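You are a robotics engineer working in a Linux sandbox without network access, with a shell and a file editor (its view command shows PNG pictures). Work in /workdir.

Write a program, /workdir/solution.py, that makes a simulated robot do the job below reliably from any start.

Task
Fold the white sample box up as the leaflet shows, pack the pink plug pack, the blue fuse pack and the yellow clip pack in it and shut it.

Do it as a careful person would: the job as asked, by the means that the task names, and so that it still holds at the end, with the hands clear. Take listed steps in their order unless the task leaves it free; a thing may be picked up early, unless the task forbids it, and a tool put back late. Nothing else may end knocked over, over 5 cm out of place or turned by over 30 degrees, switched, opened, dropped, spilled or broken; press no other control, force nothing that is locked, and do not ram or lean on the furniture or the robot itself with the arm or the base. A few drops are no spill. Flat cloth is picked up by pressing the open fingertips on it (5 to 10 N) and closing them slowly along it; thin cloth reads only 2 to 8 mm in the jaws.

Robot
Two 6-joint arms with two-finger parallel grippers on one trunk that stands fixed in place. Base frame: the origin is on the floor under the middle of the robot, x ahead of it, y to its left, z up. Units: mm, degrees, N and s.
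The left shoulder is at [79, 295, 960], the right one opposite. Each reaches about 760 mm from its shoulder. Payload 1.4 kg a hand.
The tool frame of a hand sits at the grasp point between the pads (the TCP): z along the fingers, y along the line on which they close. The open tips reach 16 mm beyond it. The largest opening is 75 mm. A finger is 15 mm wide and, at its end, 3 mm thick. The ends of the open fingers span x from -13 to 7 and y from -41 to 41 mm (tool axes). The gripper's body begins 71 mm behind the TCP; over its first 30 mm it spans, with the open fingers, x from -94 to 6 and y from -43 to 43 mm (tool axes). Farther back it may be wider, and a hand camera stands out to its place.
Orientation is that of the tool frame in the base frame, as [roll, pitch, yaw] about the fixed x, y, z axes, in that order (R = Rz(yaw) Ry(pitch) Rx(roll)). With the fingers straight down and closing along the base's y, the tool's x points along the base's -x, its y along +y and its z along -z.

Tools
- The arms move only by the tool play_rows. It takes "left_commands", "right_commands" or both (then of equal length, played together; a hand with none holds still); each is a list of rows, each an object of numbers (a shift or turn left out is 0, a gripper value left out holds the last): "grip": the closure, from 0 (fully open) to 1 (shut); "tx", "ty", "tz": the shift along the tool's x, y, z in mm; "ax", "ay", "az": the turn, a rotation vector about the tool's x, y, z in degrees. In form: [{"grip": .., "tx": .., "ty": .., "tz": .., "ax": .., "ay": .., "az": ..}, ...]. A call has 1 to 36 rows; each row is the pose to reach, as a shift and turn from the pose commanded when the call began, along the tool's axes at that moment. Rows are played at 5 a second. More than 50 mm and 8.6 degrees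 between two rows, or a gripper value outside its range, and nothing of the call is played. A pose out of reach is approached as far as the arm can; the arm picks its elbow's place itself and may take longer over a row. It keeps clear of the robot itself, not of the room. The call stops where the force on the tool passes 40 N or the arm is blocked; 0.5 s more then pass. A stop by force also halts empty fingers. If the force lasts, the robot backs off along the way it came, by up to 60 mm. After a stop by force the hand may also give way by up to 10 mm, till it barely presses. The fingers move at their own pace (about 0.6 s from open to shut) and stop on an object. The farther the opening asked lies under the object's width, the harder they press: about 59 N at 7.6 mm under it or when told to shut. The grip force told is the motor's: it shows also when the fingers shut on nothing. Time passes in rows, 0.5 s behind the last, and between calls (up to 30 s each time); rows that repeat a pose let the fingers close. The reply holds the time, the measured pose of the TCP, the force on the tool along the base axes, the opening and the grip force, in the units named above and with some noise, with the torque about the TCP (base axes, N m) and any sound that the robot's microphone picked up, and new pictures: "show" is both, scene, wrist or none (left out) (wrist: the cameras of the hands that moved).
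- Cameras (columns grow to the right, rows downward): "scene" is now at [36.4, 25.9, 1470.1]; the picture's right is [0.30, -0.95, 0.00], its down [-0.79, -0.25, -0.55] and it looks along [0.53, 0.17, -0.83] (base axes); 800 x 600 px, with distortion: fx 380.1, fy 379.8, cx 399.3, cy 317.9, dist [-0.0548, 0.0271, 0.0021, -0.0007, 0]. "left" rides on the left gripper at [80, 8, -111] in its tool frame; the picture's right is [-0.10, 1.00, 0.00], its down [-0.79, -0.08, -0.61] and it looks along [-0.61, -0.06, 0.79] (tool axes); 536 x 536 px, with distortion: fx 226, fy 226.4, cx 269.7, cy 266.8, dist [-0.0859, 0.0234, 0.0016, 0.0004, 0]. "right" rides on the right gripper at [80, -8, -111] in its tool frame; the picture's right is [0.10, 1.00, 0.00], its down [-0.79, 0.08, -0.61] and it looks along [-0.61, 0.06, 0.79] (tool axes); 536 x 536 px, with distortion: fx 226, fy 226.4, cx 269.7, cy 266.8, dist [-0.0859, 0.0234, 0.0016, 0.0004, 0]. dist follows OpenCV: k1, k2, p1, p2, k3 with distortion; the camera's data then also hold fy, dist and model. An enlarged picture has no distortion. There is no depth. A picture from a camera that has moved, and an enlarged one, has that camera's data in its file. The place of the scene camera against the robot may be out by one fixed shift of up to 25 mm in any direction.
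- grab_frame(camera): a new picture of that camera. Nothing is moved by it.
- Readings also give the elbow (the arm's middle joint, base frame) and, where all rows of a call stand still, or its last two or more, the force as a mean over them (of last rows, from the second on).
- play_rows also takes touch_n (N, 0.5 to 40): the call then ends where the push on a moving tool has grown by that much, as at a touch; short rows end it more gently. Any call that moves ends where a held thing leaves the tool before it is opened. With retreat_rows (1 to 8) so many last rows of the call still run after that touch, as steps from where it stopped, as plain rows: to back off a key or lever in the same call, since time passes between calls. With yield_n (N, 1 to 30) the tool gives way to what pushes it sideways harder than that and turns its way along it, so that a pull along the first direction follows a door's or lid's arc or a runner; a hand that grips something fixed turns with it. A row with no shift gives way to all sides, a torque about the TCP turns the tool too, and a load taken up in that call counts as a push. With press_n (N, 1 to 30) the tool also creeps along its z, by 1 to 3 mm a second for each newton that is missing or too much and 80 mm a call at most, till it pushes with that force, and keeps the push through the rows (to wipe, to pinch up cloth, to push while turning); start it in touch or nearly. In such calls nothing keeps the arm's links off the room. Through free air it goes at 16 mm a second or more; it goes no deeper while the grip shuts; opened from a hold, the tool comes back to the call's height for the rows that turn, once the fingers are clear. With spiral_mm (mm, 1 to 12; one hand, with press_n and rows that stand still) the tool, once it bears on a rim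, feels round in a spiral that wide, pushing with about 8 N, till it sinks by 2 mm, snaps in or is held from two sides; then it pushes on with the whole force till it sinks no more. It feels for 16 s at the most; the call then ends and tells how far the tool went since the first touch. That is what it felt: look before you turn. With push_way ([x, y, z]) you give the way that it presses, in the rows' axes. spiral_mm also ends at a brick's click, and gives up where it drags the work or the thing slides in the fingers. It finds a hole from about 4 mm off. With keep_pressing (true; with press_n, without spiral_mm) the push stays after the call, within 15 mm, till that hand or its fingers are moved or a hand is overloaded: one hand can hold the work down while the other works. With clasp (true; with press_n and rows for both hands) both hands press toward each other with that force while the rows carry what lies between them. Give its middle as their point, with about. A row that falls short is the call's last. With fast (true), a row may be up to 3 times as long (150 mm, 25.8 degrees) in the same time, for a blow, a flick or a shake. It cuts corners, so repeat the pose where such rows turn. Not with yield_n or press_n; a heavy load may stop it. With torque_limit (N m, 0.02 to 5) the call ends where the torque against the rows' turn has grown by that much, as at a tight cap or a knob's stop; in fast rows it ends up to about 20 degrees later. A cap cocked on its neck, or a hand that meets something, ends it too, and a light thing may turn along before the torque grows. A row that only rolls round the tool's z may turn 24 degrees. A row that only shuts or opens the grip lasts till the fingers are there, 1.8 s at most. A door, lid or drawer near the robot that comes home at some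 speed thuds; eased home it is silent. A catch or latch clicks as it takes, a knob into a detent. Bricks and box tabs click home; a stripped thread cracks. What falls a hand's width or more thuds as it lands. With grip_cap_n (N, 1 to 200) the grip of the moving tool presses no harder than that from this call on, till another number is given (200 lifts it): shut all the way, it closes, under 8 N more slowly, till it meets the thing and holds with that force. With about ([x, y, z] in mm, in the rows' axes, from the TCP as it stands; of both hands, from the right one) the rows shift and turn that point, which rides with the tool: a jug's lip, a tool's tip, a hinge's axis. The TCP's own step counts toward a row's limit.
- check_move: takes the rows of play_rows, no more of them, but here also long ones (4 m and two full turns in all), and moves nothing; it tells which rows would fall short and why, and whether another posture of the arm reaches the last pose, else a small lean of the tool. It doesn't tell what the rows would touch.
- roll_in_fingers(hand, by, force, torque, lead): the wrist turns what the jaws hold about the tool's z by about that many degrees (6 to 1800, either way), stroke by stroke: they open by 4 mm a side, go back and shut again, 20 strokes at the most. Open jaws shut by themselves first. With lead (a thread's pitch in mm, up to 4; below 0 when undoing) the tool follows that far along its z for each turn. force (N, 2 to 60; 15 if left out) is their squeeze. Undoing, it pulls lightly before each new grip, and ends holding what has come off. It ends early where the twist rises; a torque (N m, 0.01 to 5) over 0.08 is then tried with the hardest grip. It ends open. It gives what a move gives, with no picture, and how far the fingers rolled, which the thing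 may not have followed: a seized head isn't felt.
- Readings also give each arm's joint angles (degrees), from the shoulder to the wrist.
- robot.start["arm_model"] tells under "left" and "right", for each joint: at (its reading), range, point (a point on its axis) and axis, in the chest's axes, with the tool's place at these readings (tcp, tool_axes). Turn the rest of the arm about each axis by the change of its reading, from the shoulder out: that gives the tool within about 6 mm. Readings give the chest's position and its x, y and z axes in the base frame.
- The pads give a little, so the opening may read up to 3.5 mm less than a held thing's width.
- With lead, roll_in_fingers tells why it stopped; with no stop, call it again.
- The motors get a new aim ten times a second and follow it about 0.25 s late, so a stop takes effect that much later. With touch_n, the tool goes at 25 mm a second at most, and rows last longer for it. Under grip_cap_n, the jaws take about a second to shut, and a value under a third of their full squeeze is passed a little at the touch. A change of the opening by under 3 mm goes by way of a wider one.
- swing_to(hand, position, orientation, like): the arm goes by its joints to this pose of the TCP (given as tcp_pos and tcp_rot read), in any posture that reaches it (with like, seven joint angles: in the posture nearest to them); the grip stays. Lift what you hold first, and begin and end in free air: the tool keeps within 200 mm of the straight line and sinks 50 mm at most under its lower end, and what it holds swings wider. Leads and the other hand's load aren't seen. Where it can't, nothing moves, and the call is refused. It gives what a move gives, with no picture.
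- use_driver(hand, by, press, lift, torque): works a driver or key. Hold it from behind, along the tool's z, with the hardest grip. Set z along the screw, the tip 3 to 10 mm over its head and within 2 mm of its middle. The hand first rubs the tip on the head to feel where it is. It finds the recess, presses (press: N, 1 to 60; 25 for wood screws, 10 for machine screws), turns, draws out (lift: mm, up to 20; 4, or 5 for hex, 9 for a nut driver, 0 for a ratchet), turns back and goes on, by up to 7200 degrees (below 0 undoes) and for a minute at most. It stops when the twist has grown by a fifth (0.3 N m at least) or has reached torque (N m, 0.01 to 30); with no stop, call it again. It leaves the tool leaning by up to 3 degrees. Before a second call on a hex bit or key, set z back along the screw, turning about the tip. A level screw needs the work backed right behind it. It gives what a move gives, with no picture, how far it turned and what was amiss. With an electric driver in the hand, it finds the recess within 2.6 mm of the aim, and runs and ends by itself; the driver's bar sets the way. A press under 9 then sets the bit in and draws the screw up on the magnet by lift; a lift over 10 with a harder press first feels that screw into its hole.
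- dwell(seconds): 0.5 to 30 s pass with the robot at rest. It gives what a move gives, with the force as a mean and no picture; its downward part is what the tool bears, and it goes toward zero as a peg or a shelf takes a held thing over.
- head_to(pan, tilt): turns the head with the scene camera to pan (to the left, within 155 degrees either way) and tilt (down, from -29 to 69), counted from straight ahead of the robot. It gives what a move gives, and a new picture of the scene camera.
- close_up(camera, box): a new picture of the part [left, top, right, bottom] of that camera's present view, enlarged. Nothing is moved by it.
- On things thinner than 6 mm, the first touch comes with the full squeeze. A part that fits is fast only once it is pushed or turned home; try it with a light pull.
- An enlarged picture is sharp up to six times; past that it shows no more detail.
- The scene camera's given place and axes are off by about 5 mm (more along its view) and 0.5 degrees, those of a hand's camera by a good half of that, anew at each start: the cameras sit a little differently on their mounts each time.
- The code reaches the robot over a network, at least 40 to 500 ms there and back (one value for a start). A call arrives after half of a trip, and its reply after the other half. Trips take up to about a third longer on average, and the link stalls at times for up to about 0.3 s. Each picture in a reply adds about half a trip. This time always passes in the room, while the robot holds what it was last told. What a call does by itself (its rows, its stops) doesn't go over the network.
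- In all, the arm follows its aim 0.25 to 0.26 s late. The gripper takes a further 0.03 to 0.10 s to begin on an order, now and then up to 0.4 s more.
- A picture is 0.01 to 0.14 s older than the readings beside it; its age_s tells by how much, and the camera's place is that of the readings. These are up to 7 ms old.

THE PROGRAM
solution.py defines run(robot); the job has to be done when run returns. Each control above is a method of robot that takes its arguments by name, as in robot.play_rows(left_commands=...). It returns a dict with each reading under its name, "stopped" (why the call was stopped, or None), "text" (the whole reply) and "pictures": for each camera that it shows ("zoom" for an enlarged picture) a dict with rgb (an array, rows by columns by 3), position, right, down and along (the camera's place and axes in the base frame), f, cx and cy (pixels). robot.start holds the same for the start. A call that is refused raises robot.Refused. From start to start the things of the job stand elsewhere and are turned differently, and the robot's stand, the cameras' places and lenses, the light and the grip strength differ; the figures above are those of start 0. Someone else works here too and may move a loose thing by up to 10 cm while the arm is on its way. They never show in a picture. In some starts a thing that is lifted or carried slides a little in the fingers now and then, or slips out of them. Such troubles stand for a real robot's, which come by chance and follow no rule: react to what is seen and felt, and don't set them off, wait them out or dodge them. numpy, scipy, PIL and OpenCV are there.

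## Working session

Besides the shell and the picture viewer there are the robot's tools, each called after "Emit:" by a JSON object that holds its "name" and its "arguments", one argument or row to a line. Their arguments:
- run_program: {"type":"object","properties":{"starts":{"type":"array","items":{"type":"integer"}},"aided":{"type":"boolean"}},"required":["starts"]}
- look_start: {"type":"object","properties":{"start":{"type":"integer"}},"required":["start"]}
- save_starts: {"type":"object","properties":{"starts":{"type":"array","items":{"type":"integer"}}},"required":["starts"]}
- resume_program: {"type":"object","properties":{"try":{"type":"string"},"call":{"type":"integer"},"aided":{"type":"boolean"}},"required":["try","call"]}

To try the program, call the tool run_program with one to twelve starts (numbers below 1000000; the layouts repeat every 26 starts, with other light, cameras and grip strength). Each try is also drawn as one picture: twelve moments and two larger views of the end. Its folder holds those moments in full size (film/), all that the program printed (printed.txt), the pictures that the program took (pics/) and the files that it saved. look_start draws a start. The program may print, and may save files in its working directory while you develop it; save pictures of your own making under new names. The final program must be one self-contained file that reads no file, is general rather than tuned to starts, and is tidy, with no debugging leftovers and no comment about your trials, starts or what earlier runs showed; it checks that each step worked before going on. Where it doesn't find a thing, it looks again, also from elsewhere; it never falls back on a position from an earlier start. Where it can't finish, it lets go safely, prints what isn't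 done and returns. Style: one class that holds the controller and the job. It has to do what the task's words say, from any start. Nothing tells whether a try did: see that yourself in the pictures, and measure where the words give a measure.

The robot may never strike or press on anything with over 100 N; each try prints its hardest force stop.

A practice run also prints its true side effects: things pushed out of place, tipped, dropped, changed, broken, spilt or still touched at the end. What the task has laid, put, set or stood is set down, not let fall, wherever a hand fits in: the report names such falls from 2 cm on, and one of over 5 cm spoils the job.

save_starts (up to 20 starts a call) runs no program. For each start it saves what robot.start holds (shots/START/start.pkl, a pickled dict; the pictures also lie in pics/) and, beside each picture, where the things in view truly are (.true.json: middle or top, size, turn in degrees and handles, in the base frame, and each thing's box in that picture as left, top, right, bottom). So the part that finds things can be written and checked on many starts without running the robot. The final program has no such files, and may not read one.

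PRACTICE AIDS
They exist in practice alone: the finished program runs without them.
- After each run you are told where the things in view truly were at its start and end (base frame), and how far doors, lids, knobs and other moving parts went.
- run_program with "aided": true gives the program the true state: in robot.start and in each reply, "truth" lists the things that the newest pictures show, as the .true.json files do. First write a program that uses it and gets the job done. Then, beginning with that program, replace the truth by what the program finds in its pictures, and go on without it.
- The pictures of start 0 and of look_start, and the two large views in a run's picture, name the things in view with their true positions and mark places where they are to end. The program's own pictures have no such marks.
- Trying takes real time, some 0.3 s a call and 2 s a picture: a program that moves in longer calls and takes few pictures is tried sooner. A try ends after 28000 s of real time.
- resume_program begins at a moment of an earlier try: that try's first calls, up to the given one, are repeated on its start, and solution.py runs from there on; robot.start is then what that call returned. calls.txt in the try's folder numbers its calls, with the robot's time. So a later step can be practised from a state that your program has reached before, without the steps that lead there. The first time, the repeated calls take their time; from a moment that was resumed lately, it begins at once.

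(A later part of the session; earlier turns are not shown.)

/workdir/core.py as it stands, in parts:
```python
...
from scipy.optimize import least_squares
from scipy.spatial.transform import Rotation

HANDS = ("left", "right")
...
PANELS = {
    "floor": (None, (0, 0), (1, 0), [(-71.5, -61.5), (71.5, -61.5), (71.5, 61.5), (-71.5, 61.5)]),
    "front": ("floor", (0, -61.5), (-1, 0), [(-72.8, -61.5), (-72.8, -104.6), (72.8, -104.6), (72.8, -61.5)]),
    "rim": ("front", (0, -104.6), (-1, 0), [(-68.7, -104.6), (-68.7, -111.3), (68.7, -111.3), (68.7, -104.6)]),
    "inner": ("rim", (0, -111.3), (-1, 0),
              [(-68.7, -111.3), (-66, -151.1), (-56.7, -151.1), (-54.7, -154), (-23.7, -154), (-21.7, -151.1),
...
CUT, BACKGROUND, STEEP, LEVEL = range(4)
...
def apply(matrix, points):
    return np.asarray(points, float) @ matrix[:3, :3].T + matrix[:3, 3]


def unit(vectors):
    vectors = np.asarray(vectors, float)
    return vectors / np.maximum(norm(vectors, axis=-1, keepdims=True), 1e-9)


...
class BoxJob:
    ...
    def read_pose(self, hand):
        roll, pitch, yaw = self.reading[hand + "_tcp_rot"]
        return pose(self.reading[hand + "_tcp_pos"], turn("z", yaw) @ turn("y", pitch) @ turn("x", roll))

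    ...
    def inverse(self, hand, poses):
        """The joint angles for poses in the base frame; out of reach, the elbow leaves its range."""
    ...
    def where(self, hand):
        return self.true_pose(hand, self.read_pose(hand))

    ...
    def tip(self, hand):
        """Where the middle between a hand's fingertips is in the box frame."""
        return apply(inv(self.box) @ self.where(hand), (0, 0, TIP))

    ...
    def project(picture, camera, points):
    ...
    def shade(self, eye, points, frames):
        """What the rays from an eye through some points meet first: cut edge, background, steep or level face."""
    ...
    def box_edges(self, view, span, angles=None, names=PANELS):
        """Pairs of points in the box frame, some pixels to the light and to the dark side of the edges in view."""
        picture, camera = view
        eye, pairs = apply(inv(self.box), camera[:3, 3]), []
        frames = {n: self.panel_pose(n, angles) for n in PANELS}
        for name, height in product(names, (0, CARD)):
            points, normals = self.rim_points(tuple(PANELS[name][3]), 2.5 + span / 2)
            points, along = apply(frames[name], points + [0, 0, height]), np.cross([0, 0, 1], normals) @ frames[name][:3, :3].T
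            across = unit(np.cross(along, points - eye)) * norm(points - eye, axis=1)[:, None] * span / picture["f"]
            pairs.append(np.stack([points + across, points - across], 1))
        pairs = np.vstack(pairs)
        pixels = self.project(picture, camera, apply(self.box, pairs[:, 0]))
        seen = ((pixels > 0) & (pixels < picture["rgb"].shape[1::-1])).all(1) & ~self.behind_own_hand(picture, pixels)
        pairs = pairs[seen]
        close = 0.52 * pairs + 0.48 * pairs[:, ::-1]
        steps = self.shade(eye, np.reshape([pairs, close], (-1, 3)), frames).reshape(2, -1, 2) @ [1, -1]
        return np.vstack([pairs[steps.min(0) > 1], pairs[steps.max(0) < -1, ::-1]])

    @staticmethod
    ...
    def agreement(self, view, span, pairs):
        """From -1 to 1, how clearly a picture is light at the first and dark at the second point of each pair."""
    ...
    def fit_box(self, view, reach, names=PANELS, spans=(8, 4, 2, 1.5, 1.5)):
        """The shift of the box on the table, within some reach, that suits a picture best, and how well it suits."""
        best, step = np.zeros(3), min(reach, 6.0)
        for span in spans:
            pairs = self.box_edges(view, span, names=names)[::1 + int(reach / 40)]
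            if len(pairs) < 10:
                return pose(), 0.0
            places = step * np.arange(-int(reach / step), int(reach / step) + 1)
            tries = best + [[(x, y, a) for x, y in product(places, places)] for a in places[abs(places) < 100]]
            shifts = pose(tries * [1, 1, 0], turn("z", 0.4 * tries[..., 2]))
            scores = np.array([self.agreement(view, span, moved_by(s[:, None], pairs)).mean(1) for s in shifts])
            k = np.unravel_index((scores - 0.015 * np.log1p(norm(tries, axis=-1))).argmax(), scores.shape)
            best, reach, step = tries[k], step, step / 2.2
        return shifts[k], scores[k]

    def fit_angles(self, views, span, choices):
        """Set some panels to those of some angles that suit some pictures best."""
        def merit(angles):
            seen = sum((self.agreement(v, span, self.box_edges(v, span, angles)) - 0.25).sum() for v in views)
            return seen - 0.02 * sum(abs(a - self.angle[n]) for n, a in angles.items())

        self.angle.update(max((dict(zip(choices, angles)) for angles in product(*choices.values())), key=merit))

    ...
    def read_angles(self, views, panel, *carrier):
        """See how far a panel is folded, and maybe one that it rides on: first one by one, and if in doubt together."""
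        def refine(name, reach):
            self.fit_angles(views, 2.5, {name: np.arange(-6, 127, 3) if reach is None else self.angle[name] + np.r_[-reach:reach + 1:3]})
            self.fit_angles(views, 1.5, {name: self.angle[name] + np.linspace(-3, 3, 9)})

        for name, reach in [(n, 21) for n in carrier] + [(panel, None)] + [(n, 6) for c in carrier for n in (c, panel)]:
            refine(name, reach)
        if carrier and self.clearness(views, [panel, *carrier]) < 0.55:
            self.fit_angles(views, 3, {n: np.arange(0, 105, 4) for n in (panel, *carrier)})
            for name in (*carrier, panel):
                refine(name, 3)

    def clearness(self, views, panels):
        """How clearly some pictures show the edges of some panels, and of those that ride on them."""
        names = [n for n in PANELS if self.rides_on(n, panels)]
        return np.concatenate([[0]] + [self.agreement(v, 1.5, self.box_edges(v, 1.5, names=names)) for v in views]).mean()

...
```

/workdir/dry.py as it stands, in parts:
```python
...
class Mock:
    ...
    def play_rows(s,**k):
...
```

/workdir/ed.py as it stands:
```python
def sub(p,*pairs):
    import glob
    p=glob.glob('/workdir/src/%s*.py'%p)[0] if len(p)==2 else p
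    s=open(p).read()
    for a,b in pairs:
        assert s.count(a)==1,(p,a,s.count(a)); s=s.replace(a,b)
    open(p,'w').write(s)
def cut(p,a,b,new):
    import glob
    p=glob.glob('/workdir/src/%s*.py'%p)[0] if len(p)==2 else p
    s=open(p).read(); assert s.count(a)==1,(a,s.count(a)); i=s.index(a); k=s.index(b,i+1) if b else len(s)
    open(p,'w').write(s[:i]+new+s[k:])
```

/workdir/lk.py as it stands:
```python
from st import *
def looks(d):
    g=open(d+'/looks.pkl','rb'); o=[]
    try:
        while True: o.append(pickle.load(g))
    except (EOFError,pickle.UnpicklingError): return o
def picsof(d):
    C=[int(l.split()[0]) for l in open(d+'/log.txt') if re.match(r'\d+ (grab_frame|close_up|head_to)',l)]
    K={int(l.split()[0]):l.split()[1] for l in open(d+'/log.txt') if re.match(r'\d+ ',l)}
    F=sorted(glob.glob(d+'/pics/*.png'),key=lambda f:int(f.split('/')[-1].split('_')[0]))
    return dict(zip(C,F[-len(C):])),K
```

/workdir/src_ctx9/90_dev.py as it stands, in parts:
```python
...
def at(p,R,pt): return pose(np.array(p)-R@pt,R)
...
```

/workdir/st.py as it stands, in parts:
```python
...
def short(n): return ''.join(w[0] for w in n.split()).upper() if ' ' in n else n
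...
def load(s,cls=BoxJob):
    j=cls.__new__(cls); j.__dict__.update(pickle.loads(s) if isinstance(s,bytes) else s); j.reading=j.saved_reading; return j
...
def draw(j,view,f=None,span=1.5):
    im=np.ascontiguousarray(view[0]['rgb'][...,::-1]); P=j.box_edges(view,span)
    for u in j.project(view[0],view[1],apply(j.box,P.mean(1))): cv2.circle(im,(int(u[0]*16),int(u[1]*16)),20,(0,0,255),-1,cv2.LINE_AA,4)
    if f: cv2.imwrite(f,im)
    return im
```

View /workdir/pics/m.jpg

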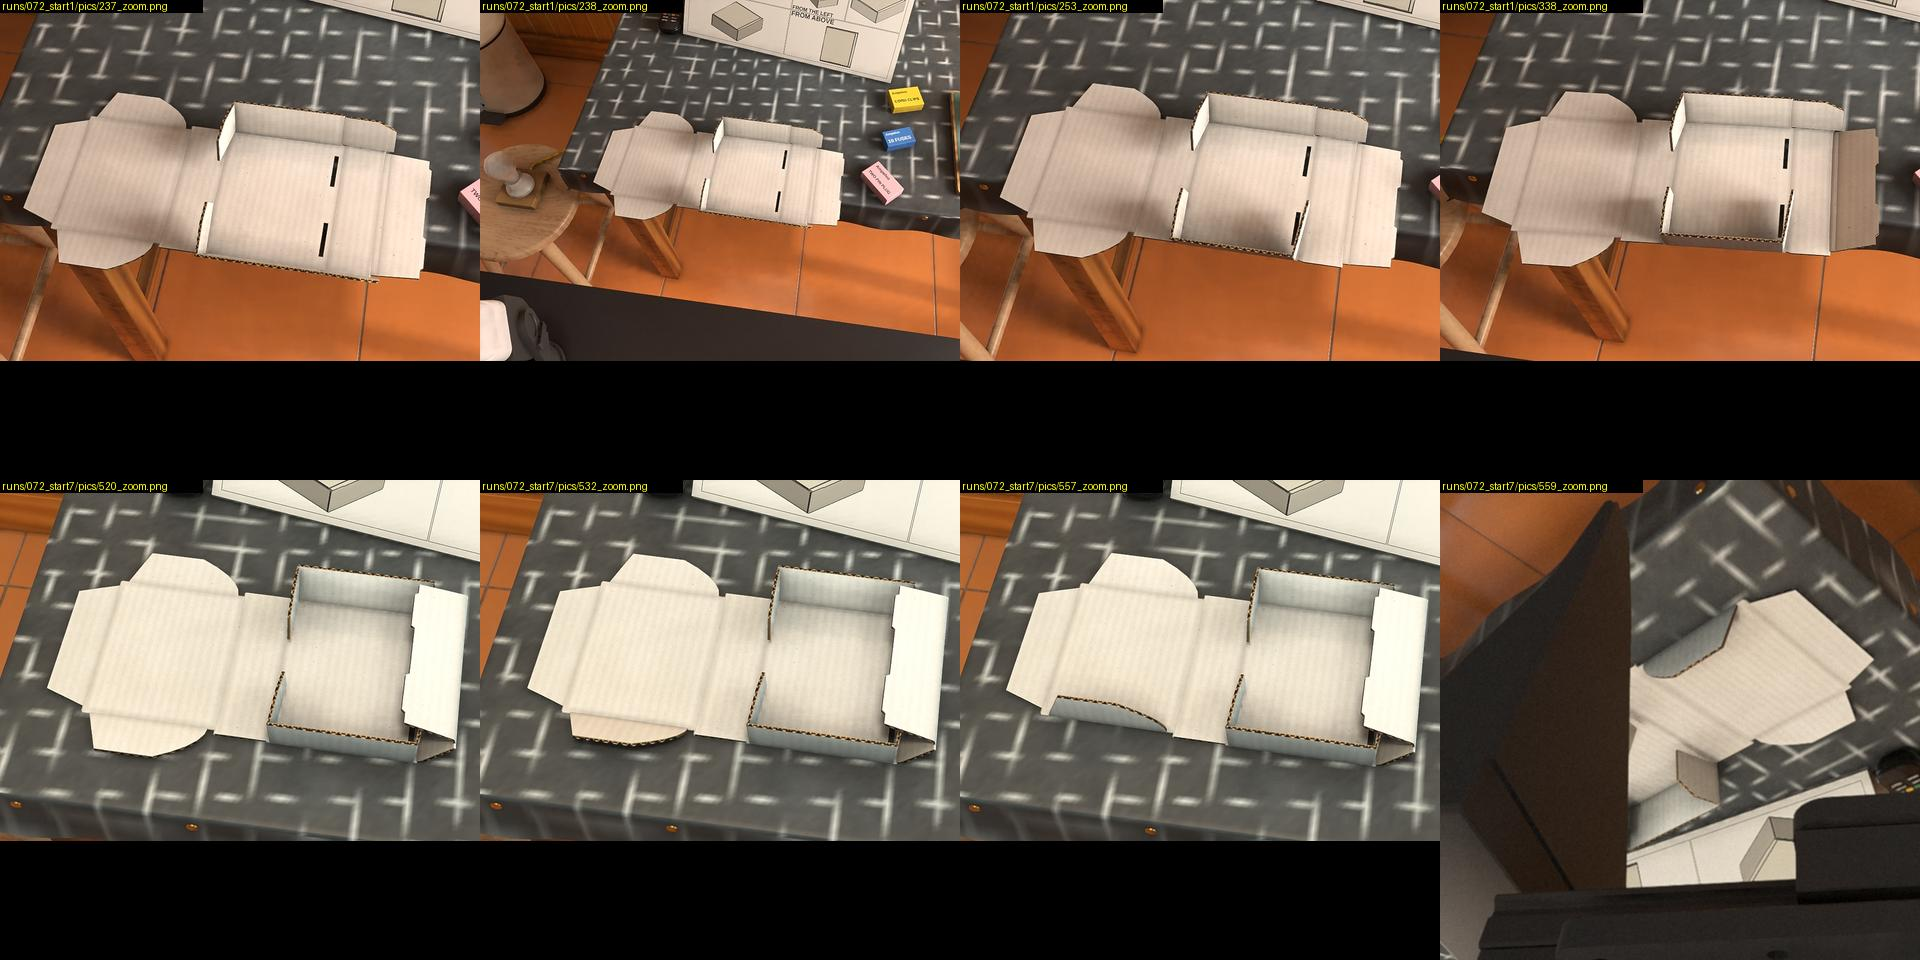

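```bash
cd /workdir; cat > sq <<'E'
#!/bin/bash
sed 's/front=/f/; s/rim=/r/; s/inner=/i/; s/NFE=/E/; s/FFE=//; s/NS=/S/; s/FS=//; s/play_rows.*\[.\(stopped\|heard\)/\1/' | cut -c1-${1:-84} | paste - - | expand -t $((${1:-84}+2)) | sed 's/   */  | /'
E
chmod +x sq; ./tr 072_start1 296 345 | ./sq;  awk '$1>=183 && $1<=194' runs/072_start1/log.txt | grep -v '^#' | cut -c1-220; python3 - <<'E'
from lk import *
for n in (183,185,186,187,189,190):
    j=at('runs/072_start1',n); print(n,[(j.tip(h), j.inverse(h,j.read_pose(h))) for h in HANDS])
for d,ns in (('8',(49,51,52)),('9',(54,55))):
  for n in ns:
    j=at('runs/072_start'+d,n); print(n,[(j.tip(h), j.inverse(h,j.read_pose(h)), j.aimed[h]) for h in HANDS[:1]])
E
```

```text
296 LOOK t926/1400/127 0.55 [-129.8 35.4 -1.8]  | follow right [-18 56 -22 25 2 8]
304 r [4.1 -164.4 5 ] F [-0 -1 1] w0 f0 r20 i3 E83 1 S81 73  | 306 r [8.2 -140.8 3.4] F [0 -1 0] w0 f0 r21 i4 E83 1 S81 73 
308 r [9.1 -123.2 23.2] F [-1 -4 -2] w0 f2 r41 i11 E83 1 S81 73  | 310 r [9.2 -124.3 22.4] F [-0 -2 -2] w0 f2 r39 i11 E83 1 S81 73 
312 r [10.2 -126.7 21.1] F [1 -1 -2] w0 f2 r38 i11 E83 1 S81 73  | 314 r [9.7 -130.8 17.8] F [2 0 1] w0 f2 r34 i9 E83 1 S81 73 
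316 r [6.5 -125.2 26.9] F [1 -3 -2] w0 f2 r42 i12 E83 1 S81 73  | 318 r [5.3 -126.2 29.1] F [-2 -2 -3] w0 f2 r43 i12 E83 1 S81 73 
320 r [5.4 -125.1 30.3] F [0 -1 -3] w0 f3 r44 i12 E83 1 S81 73  | 322 r [4.6 -116.5 45.2] F [0 -2 -3] w0 f2 r62 i14 E83 1 S81 73 
324 r [8 -102.1 57 ] F [-1 0 -1] w0 f1 r31 i3 E83 1 S81 73  | 326 r [9.3 -99.3 62 ] F [-1 0 0] w0 f1 r31 i3 E83 1 S81 73 
328 r [6.7 -105.8 57.1] F [1 2 0] w0 f1 r31 i3 E83 1 S81 73  | 330 r [6.2 -96.1 59.3] F [-1 -1 -0] w10 f1 r31 i3 E83 1 S81 73 
332 r [4.9 -86.3 62.1] F [-2 -1 -0] w20 f1 r31 i3 E83 1 S81 73  | 334 r [2.1 -74.7 55.3] F [-1 -1 -1] w25 f1 r31 i3 E83 1 S81 73 
336 r [4.4 -72.2 60.2] F [-0 -1 0] w25 f1 r31 i3 E83 1 S81 73  | 338 r [2.3 -63.1 51.2] F [-1 -1 -0] w25 f1 r31 i3 E83 1 S81 73 
340 r [5.8 -58.7 56.2] F [-2 -1 -1] w25 f1 r31 i3 E83 1 S81 73  | 342 r [5.9 -58.1 59.8] F [-2 -0 0] w25 f1 r31 i3 E83 1 S81 73 
344 r [-12.4 -77.5 20.7] F [1 1 0] w25 f1 r31 i3 E83 1 S81 73  | press ['far back ear', 'near back ear']
183 play_rows 574.3 [([-0.7, -0.1, 1.0], 0.0), ([-0.2, -0.7, 0.5], 0.0)] [] 
184 grab_frame None [] ['taken'] 
185 play_rows 577.2 [([1.9, -0.1, 14.9], 0.0), ([0.2, 0.7, 0.0], 0.0)] [] 
186 play_rows 583.2 [([2.8, 1.4, 13.0], 0.0), ([1.8, 1.2, 0.2], 0.0)] [] 
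187 play_rows 584.7 [([-0.7, -0.9, -0.2], 0.0), ([1.1, 0.8, 0.0], 0.0)] ['stopped in row 4 (right hand): the force on the tool passed its limit at 40 N (the readings are from after the stop); the commanded pose is now th
188 dwell 592.5 [([-0.4, 0.5, 1.3], 0.0), ([0.8, -0.1, 0.2], 0.0)] [] 
189 play_rows 597.0 [([0.3, 0.3, 1.0], 0.0), ([-1.1, -0.7, -0.9], 0.0)] [] 
190 swing_to 598.1 [([0.3, -0.2, 1.0], 0.0), ([-0.8, -0.4, 0.3], 0.0)] [] 
191 play_rows 603.8 [([0.0, -0.6, 0.6], 0.0), ([1.0, 0.1, -0.4], 0.0)] [] 
192 play_rows 605.7 [([-0.4, 0.5, -1.7], 0.0), ([0.0, 0.0, -0.4], 0.0)] [] 
193 swing_to 606.7 [([0.1, 0.8, -0.3], 0.0), ([0.2, 0.4, -0.2], 0.0)] [] 
194 play_rows 611.3 [([0.9, -0.8, 0.1], 0.0), ([0.5, 0.5, 0.8], 0.0)] [] 
183 [(array([-4. , 82.6, 17.6]), array([ -9.7,  41.3,  96.6,  45.7,   9.3, -46.1])), (array([-370.5, -443.9,  233.8]), array([-26.6,  -9.6, 108.5,  81.3,   0. , -68.3]))]
185 [(array([-4.6, 83.2, -1.6]), array([ -9.9,  43.6,  97.5,  42.6,   8.7, -46.7])), (array([-370.5, -443.9,  233.9]), array([-26.6,  -9.6, 108.5,  81.3,   0. , -68.3]))]
186 [(array([-4.8, 83.1, -1.5]), array([-10. ,  43.6,  97.5,  42.6,   8.7, -46.7])), (array([161. , -69.3,  24.8]), array([30.3, 73.3, 50.2, 12.2, -5.6, 73.7]))]
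187 [(array([-5.7, 81.8,  0.7]), array([ -9.9,  43.4,  97.4,  43. ,   9.5, -46.8])), (array([159.6, -70.5,   5.9]), array([30.2, 75.3, 50.4, 10.2, -5.8, 73.8]))]
189 [(array([-6.3, 82.6,  0.5]), array([ -9.9,  43.5,  97.4,  43.2,   9.2, -46.8])), (array([ 58. , -94.4,  64.4]), array([29.7, 45.1, 96.3, -5.3, -5.9, 73. ]))]
190 [(array([-6.3, 82.6,  0.5]), array([ -9.9,  43.5,  97.4,  43.2,   9.2, -46.8])), (array([ 58. , -94.4,  64.4]), array([29.7, 45.1, 96.3, -5.3, -5.9, 73. ]))]
49 [(array([-83.5,  -0.7,  28.2]), array([ -34.2,   26.7,  116.4,   33.9,    2.6, -107.7]), array([ -34.3,   26.1,  117. ,   33.6,    2.3, -107.9]))]
51 [(array([-85.3,   1.6,  -2.2]), array([ -34.2,   31. ,  118.6,   27.7,    2.1, -107.9]), array([ -33.9,   35.6,  121. ,   28.7,   -1.8, -108. ]))]
52 [(array([-83. ,  -1.6,   1.1]), array([ -34.2,   30.6,  118.4,   27.5,    3. , -107.8]), array([ -34. ,   30.5,  118.4,   27.6,    3.1, -107.7]))]
54 [(array([-88.4,  20.1,  -0.4]), array([-23.9,  42.7,  95.8,  26.8,   8.2,  38.6]), array([-23.4,  49.1,  98.6,  28.2,   7.5,  38.8]))]
55 [(array([-85.9,  18.3,   3.4]), array([-23.8,  42.5,  95.4,  27. ,   8.1,  38.7]), array([-23.8,  42.5,  95.4,  27. ,   8.2,  38.7]))]
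```

```bash
cd /workdir; cp -r src src_ctx10; cat ed.py
python3 - <<'E'
from ed import *
sub('25',('''        """Pairs of points in the box frame, some pixels to the light and to the dark side of the edges in view."""''',
'''        """Pairs of points some pixels to the light and to the dark side of the edges in view, and which surely show."""'''),
('''        steps = self.shade(eye, np.reshape([pairs, close], (-1, 3)), frames).reshape(2, -1, 2) @ [1, -1]
        return np.vstack([pairs[steps.min(0) > 1], pairs[steps.max(0) < -1, ::-1]])
''','''        shades = self.shade(eye, np.reshape([pairs, close], (-1, 3)), frames).reshape(2, -1, 2)
        pairs, (light, dark) = np.vstack([pairs, pairs[:, ::-1]]), np.hstack([shades, shades[..., ::-1]]).T
        edge = (light.min(1) >= STEEP) & (dark.max(1) <= BACKGROUND)
        return pairs[edge], (light - dark).min(1)[edge] > 1
'''),
('''            pairs = self.box_edges(view, span, names=names)[::1 + int(reach / 40)]
''','''            pairs, sure = self.box_edges(view, span, names=names)
            pairs = pairs[sure][::1 + int(reach / 40)]
'''),
('''    def fit_angles(''','''    def evidence(self, views, span, angles=None, names=PANELS):
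        """For each point on the edges of some panels, how much some pictures speak for it or against it."""
        parts = []
        for view in views:
            pairs, sure = self.box_edges(view, span, angles, names)
            parts.append(np.maximum(self.agreement(view, span, pairs) - 0.3, np.where(sure, -1, -0.15)))
        return np.concatenate(parts)

    def fit_angles('''),
('''            seen = sum((self.agreement(v, span, self.box_edges(v, span, angles)) - 0.25).sum() for v in views)
            return seen - 0.02''','''            return self.evidence(views, span, angles).sum() - 0.02'''),
('''        return np.concatenate([[0]] + [self.agreement(v, 1.5, self.box_edges(v, 1.5, names=names)) for v in views]).mean()''',
'''        return np.r_[0, self.evidence(views, 2.5, names=names)].mean()'''),
('[panel, *carrier]) < 0.55','[panel, *carrier]) < 0.25'))
E
sed -i 's/P=j.box_edges(view,span)/P=j.box_edges(view,span)[0]/' st.py
cat > vt4.py <<'E'
from lk import *
from multiprocessing import Pool
def getpic(P,n):
    f=P[n]; p=json.load(open(f[:-3]+'json')); p['rgb']=cv2.imread(f)[...,::-1]; return p
def one(d):
    P,K=picsof(d); out=[]; ang=None
    for L in looks(d):
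        if not L['panels']: continue
        v=[v for c,v in L['views'] if c=='scene' and v]
        if not v: continue
        j=load(L['state']); call,cam,shift,_=v[0]; j.box=j.box@shift; view=getpic(P,call),cam
        if ang and 'front' not in L['panels']: j.angle=ang
        t=time.time(); j.read_angles([view],*L['panels']); ang=j.angle
        out.append('%d:'%L['n']+','.join('%s%.0f'%(short(n),j.angle[n])+('(%.0f)'%L['got'][n] if abs(L['got'][n]-j.angle[n])>4 else '')+('/%.0f'%L['truth'][n] if n in L['truth'] else '') for n in L['panels'])+' c%.0f'%(100*j.clearness([view],L['panels'])))
    return d[5:]+' '+' '.join(out)
if __name__=='__main__':
    with Pool(4) as p:
        for l in p.map(one,sorted(glob.glob('runs/'+sys.argv[1]))): print(l)
E
nproc; time OMP_NUM_THREADS=1 python3 vt4.py '072_*'
```

```text
def sub(p,*pairs):
    import glob
    p=glob.glob('/workdir/src/%s*.py'%p)[0] if len(p)==2 else p
    s=open(p).read()
    for a,b in pairs:
        assert s.count(a)==1,(p,a,s.count(a)); s=s.replace(a,b)
    open(p,'w').write(s)
def cut(p,a,b,new):
    import glob
    p=glob.glob('/workdir/src/%s*.py'%p)[0] if len(p)==2 else p
    s=open(p).read(); assert s.count(a)==1,(a,s.count(a)); i=s.index(a); k=s.index(b,i+1) if b else len(s)
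    open(p,'w').write(s[:i]+new+s[k:])
2
072_start0 49:NS23/24 c68 58:NS62/64 c67 69:NS76/77 c36 79:NS75/76 c23 88:FS2 c64 97:FS31 c61 110:FS29 c56 122:FS69 c33 135:FS80 c41 151:FBE90,FS68 c43 167:NBE89/90,NS68/70 c61 180:FFE88,FS73 c38 194:NFE88/86,NS71/73 c58 206:FS81 c38 220:NS76/78 c35 231:rim8 c60
072_start1 50:NS14 c57 59:NS26 c54 68:NS41 c59 79:NS69 c31 90:NS78 c43 101:NS77 c52 110:FS14 c62 119:FS38 c62 130:FS78 c65 148:FBE83,FS68 c64 162:NBE88/90,NS68 c49 172:NS68(60) c45 182:NS63 c40 198:FFE2(93),FS74 c47 211:NFE92,NS67 c31 224:NS79 c15 234:rim2 c62 246:rim2 c62 258:rim2 c63 267:rim0 c55 277:rim4 c43 291:rim8 c17 380:rim37,front90 c-8 449:rim36,front90 c-9 522:rim36,front90 c-9
072_start10 48:NS22 c63 57:NS66 c61 68:NS77 c29 80:FS2 c60 92:FS2 c60 104:FS9 c60 113:FS32 c60 124:FS65 c53 135:FS81 c56 148:FBE92,FS69 c60 161:NBE96/96,NS67 c59 176:FFE89,FS72 c53 189:NFE82,NS70 c55 201:FS82 c52 213:NS77 c39 224:rim5 c56 233:rim13 c46
072_start11 50:NS22 c63 59:NS63 c49 71:NS77 c52 81:FS35 c64 96:FS34 c63 107:FS76 c63 120:FBE87,FS67 c64 133:NBE94/94,NS68 c60 151:FFE85,FS70 c62 166:NFE92,NS64(73) c31 182:FS77 c59 196:NS78 c42 208:rim7 c60 217:rim13 c53
072_start12 48:NS17/19 c65 57:NS32/34 c65 70:NS71/73 c26 84:NS76/78 c33 94:NS75 c58 105:FS39 c60 118:FS68(6) c59 131:FS68(6) c59 147:FS68(7) c59 163:FS68(6) c59 179:FS68(7) c59 199:FS68(7) c59 211:FS68(7) c59
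072_start3 48:NS22 c56 57:NS60 c57 68:NS76 c49 77:FS20 c62 86:FS39 c60 97:FS73(0) c64 109:FS73(-1) c64 124:FS73(-1) c64 136:FS73(-1) c64 148:FS73(0) c65 160:FS73(0) c64
072_start4 49:NS8 c59 58:NS29 c46 68:NS64 c36 79:NS78 c48 92:FS10 c63 101:FS40 c63 112:FS69(5) c58 124:FS69(5) c58 136:FS69(6) c57 148:FS69(5) c58 160:FS69(6) c57 172:FS69(6) c57
072_start5 49:NS22 c63 58:NS64 c59 69:NS76 c45 78:FS36 c64 92:FS69(-1) c65 106:FS69(-1) c65 118:FS68(0) c55 130:FS69(0) c64 142:FS69(0) c64 159:FS68(0) c54 172:FS68(0) c54
072_start6 49:NS3/5 c66 58:NS19/21 c59 67:NS31/32 c60 76:NS68/69 c42 87:NS78/80 c39 97:NS76/78 c37 110:FS10 c63 124:FS36 c61 138:FS69 c61 150:FS78 c57 169:FBE86,FS67 c60 182:NBE92/93,NS69/70 c41 195:FFE87,FS68 c51 208:NFE87,NS71(62)/72 c49 220:FS80 c48 232:NS80/80 c48 241:rim4 c61 251:rim10 c57
072_start7 49:NS22 c63 58:NS66 c30 69:NS77 c41 79:FS4 c60 91:FS36 c57 107:FS68(3) c56 123:FS68(3) c56 137:FS53(41) c61 152:FS80 c63 165:FBE89,FS68 c62 180:NBE94/95,NS70 c35 197:FFE88,FS71 c58 212:NFE86,NS70 c42 226:FS81 c59 238:NS78 c44 249:rim4 c62 260:rim10 c59 335:rim78(104),front55 c37 404:rim6(92),front91 c29 422:rim8(91),front91 c29 442:rim8(92),front91 c29 462:rim6(91),front91 c29 473:NW4/8 c61 484:NW25/31 c56 497:NW86/90 c32
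072_start8 48:NS22 c68 57:NS22 c68 66:NS68 c66 77:NS78 c27 89:FS15 c61 98:FS33 c61 112:FS73 c45 123:FS78 c47 141:FBE85,FS67 c49 159:NBE94/94,NS68 c65 174:FFE88,FS74 c40 193:NFE83,NS70 c51 205:FS79 c40 218:NS80 c34 230:rim6 c57 241:rim57(12) c13
072_start9 48:NS-2 c64 60:NS-2 c63 71:NS22 c50 83:NS62 c52 94:NS78(55) c50 106:NS79(53) c52 118:NS79(55) c52 131:NS79(54) c53
real	1m42.717s
user	3m11.662s
sys	0m1.032s
```

```bash
cd /workdir; cat > vt5.py <<'E'
from vt4 import *
def case(d,n):
    P,K=picsof(d); L=[L for L in looks(d) if L['n']==n][0]; j=load(L['state']); call,cam,shift,_=[v for c,v in L['views'] if c=='scene' and v][0]; j.box=j.box@shift
    return j,(getpic(P,call),cam),L
def crop(j,view,c,ang,S=2,w=110,h=150,span=1.5):
    c=j.project(view[0],view[1],apply(j.box,c)).astype(int); o=np.maximum(c-[w,h],0); im=np.zeros((2*h,2*w,3),np.uint8); s=view[0]['rgb'][o[1]:o[1]+2*h,o[0]:o[0]+2*w,::-1]; im[:s.shape[0],:s.shape[1]]=s
    b=cv2.resize(im,None,fx=S,fy=S,interpolation=cv2.INTER_CUBIC)
    if ang is not None:
        P,sure=j.box_edges(view,span,ang); e=j.evidence([view],span,ang)
        for p,a in zip((j.project(view[0],view[1],apply(j.box,P.mean(1)))-o+.5)*S,e): cv2.circle(b,tuple(p.astype(int)),2,(0,200,0) if a>0 else (0,0,255),-1)
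    return b
E
python3 - <<'E'
from vt5 import *
ims=[]
for d,n,A in (('8',241,(12,57)),('7',404,(6,90))):
    j,v,L=case('runs/072_start'+d,n)
    if d=='7': j.angle['front']=90
    print([(a,int(j.evidence([v],2.5,{'rim':a}).sum())) for a in range(0,100,6)],{short(k):round(a) for k,a in j.angle.items() if a})
    ims+=[crop(j,v,(0,-90,10),x) for x in (None,{'rim':A[0]},{'rim':A[1]})]
cv2.imwrite('pics/m.jpg',np.vstack([np.hstack(ims[:3]),np.hstack(ims[3:])]))
E
./tr 072_start8 241 252 | ./sq
```

```text
[(0, 188), (6, 196), (12, 214), (18, 199), (24, 195), (30, 195), (36, 197), (42, 213), (48, 203), (54, 200), (60, 196), (66, 185), (72, 180), (78, 183), (84, 191), (90, 199), (96, 199)] {'rim': 6, 'FS': 79, 'FFE': 90, 'FBE': 85, 'NS': 79, 'NFE': 83, 'NBE': 94}
[(0, 169), (6, 211), (12, 208), (18, 209), (24, 185), (30, 184), (36, 190), (42, 190), (48, 201), (54, 202), (60, 206), (66, 209), (72, 209), (78, 211), (84, 213), (90, 213), (96, 212)] {'front': 90, 'rim': 90, 'FS': 88, 'FFE': 90, 'FBE': 89, 'NS': 88, 'NFE': 90, 'NBE': 94}
241 LOOK t639/999/73 0.79 None c0.52 [-26.5 7.8 0.6] r12  | way front ('right', 'front', 1) 8
244 glance 0.36 [3 2 1.6]  | 246 LOOK t651/1021/74 0.77 [-26.5 7.8 0.6] 
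 follow right [-18 56 -22 25 2 8]  | 252 r [5.7 -162.1 3.4] F [-1 -3 1] w0 f0 r1 i26 E82 87 S81 78 
```

View /workdir/pics/m.jpg

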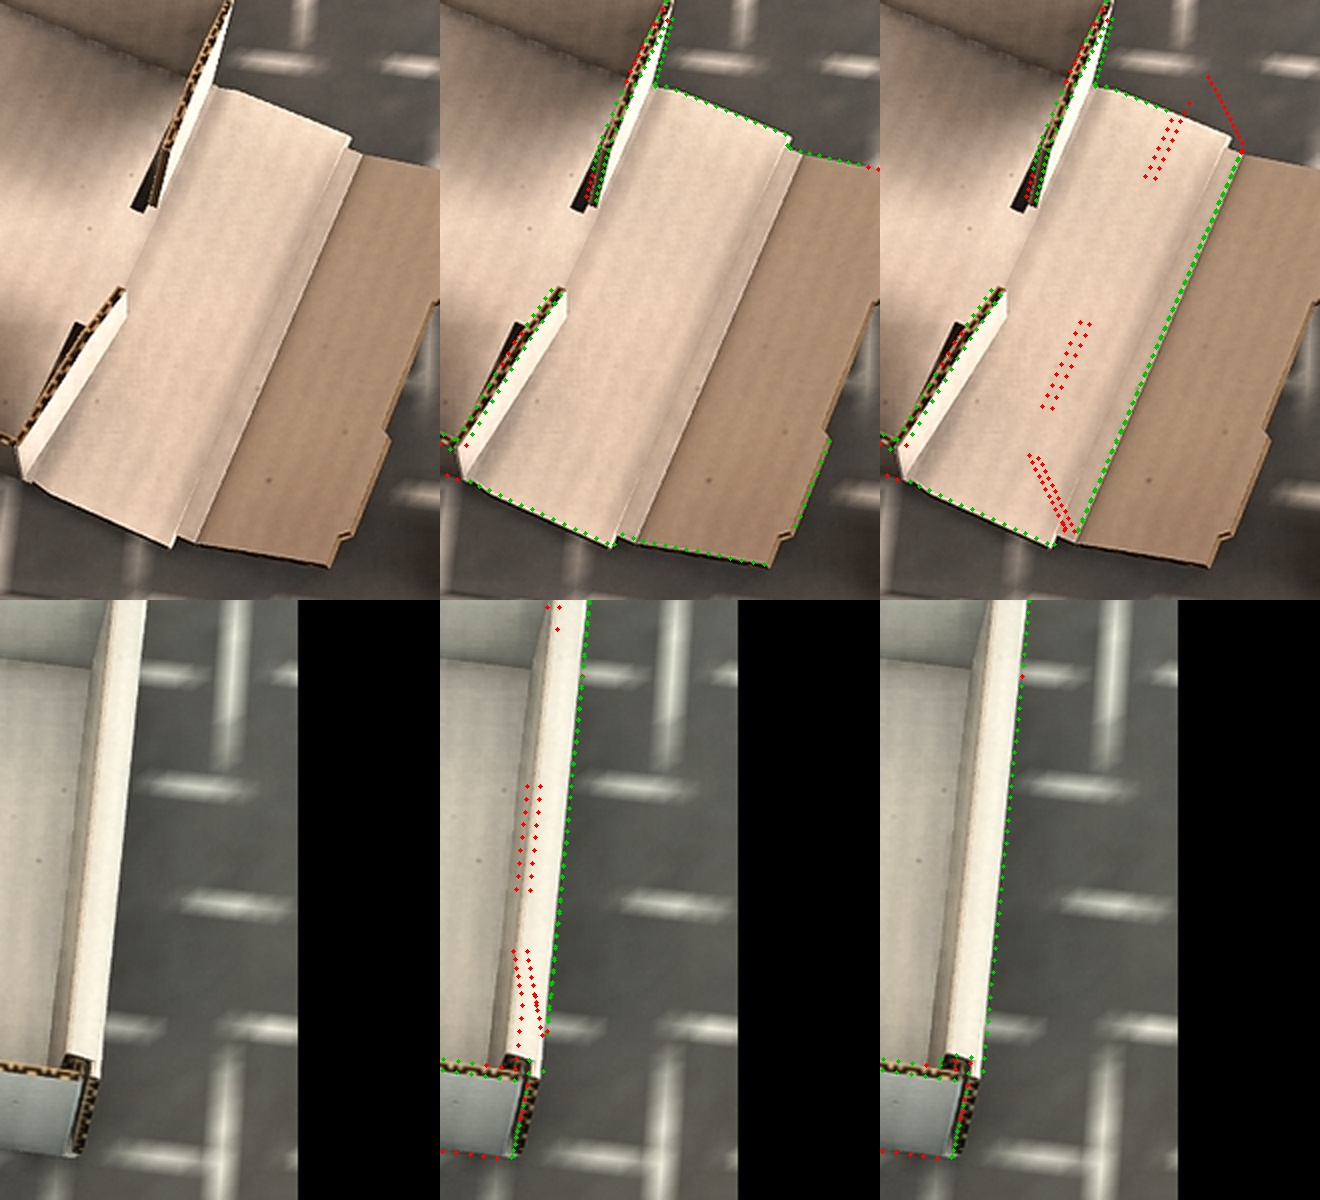

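```bash
cd /workdir; python3 - <<'E'
from ed import *
cut('25','    def evidence(','    def fit_angles(','''    def evidence(self, views, span, angles=None, names=PANELS):
        """How much some pictures speak for each point on the edges of some panels, and how much of an edge it stands for."""
        parts = []
        for view in views:
            pairs, sure = self.box_edges(view, span, angles, names)
            pixels, seen = self.project(*view, apply(self.box, pairs)), self.agreement(view, span, pairs) - 0.3
            marks = np.c_[pixels.mean(1), 8 * unit(pixels[:, 0] - pixels[:, 1])]
            crowd = np.maximum(1 - cdist(marks, marks) / 10, 0).sum(1)
            parts.append([np.where(seen > 0, seen, np.maximum(seen, -0.4) * np.where(sure, 2.2, 0.5)), 1 / crowd])
        return np.hstack(parts)

''')
sub('25',("return self.evidence(views, span, angles).sum() - 0.02 *","return np.dot(*self.evidence(views, span, angles)) - 0.02 *"),
("        return np.r_[0, self.evidence(views, 2.5, names=names)].mean()","        seen, lengths = self.evidence(views, 2.5, names=names)\n        return seen @ lengths / (lengths.sum() + 3)"))
sub('00',("from scipy.spatial.transform","from scipy.spatial.distance import cdist\nfrom scipy.spatial.transform"))
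E
time OMP_NUM_THREADS=1 python3 vt4.py '072_start[178]*'
```

```text
072_start1 50:NS14 c53 59:NS26 c50 68:NS41 c57 79:NS69 c31 90:NS78 c41 101:NS77 c50 110:FS15 c60 119:FS33 c60 130:FS77 c61 148:FBE83,FS68 c60 162:NBE88/90,NS68 c47 172:NS67(60) c43 182:NS63 c34 198:FFE3(93),FS74 c41 211:NFE92,NS66 c23 224:NS79 c9 234:rim-1 c59 246:rim-1 c58 258:rim-1 c58 267:rim-1 c48 277:rim4 c39 291:rim8 c14 380:rim37,front90 c-24 449:rim37,front90 c-23 522:rim36,front90 c-22
072_start10 48:NS22 c60 57:NS66 c57 68:NS77 c29 80:FS2 c57 92:FS2 c57 104:FS9 c58 113:FS32 c57 124:FS65 c50 135:FS81 c54 148:FBE92,FS69 c56 161:NBE95/96,NS68 c57 176:FFE89,FS72 c51 189:NFE82,NS70 c50 201:FS82 c49 213:NS77 c39 224:rim5 c50 233:rim13 c41
072_start11 50:NS22 c61 59:NS63 c46 71:NS77 c51 81:FS24(35) c62 96:FS38 c58 107:FS77 c61 120:FBE87,FS67 c61 133:NBE94/94,NS67 c49 151:FFE85,FS70 c59 166:NFE84(94),NS72 c39 182:FS78 c58 196:NS78 c42 208:rim7 c55 217:rim13 c48
072_start12 48:NS17/19 c62 57:NS32/34 c61 70:NS71/73 c25 84:NS76/78 c32 94:NS75 c56 105:FS28(39) c59 118:FS68(6) c56 131:FS68(6) c56 147:FS68(7) c56 163:FS68(6) c56 179:FS68(7) c56 199:FS68(7) c56 211:FS68(7) c57
072_start7 49:NS22 c60 58:NS66 c26 69:NS77 c40 79:FS4 c58 91:FS23(36) c59 107:FS68(3) c53 123:FS68(3) c53 137:FS53(41) c58 152:FS80 c60 165:FBE89,FS68 c59 180:NBE94/95,NS70 c35 197:FFE88,FS72 c56 212:NFE86,NS70 c41 226:FS80 c56 238:NS78 c40 249:rim6 c57 260:rim10 c53 335:rim51(104),front54 c21 404:rim93,front91 c55 422:rim91,front91 c54 442:rim91,front91 c55 462:rim91,front91 c55 473:NW4/8 c52 484:NW26/31 c49 497:NW86/90 c28
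072_start8 48:NS22 c65 57:NS22 c65 66:NS68 c61 77:NS78 c24 89:FS15 c59 98:FS34 c59 112:FS73 c42 123:FS78 c44 141:FBE85,FS67 c44 159:NBE95/94,NS68 c62 174:FFE88,FS74 c29 193:NFE83,NS70 c46 205:FS78 c25 218:NS80 c32 230:rim6 c52 241:rim12 c23
real	1m25.268s
user	2m37.126s
sys	0m0.721s
```

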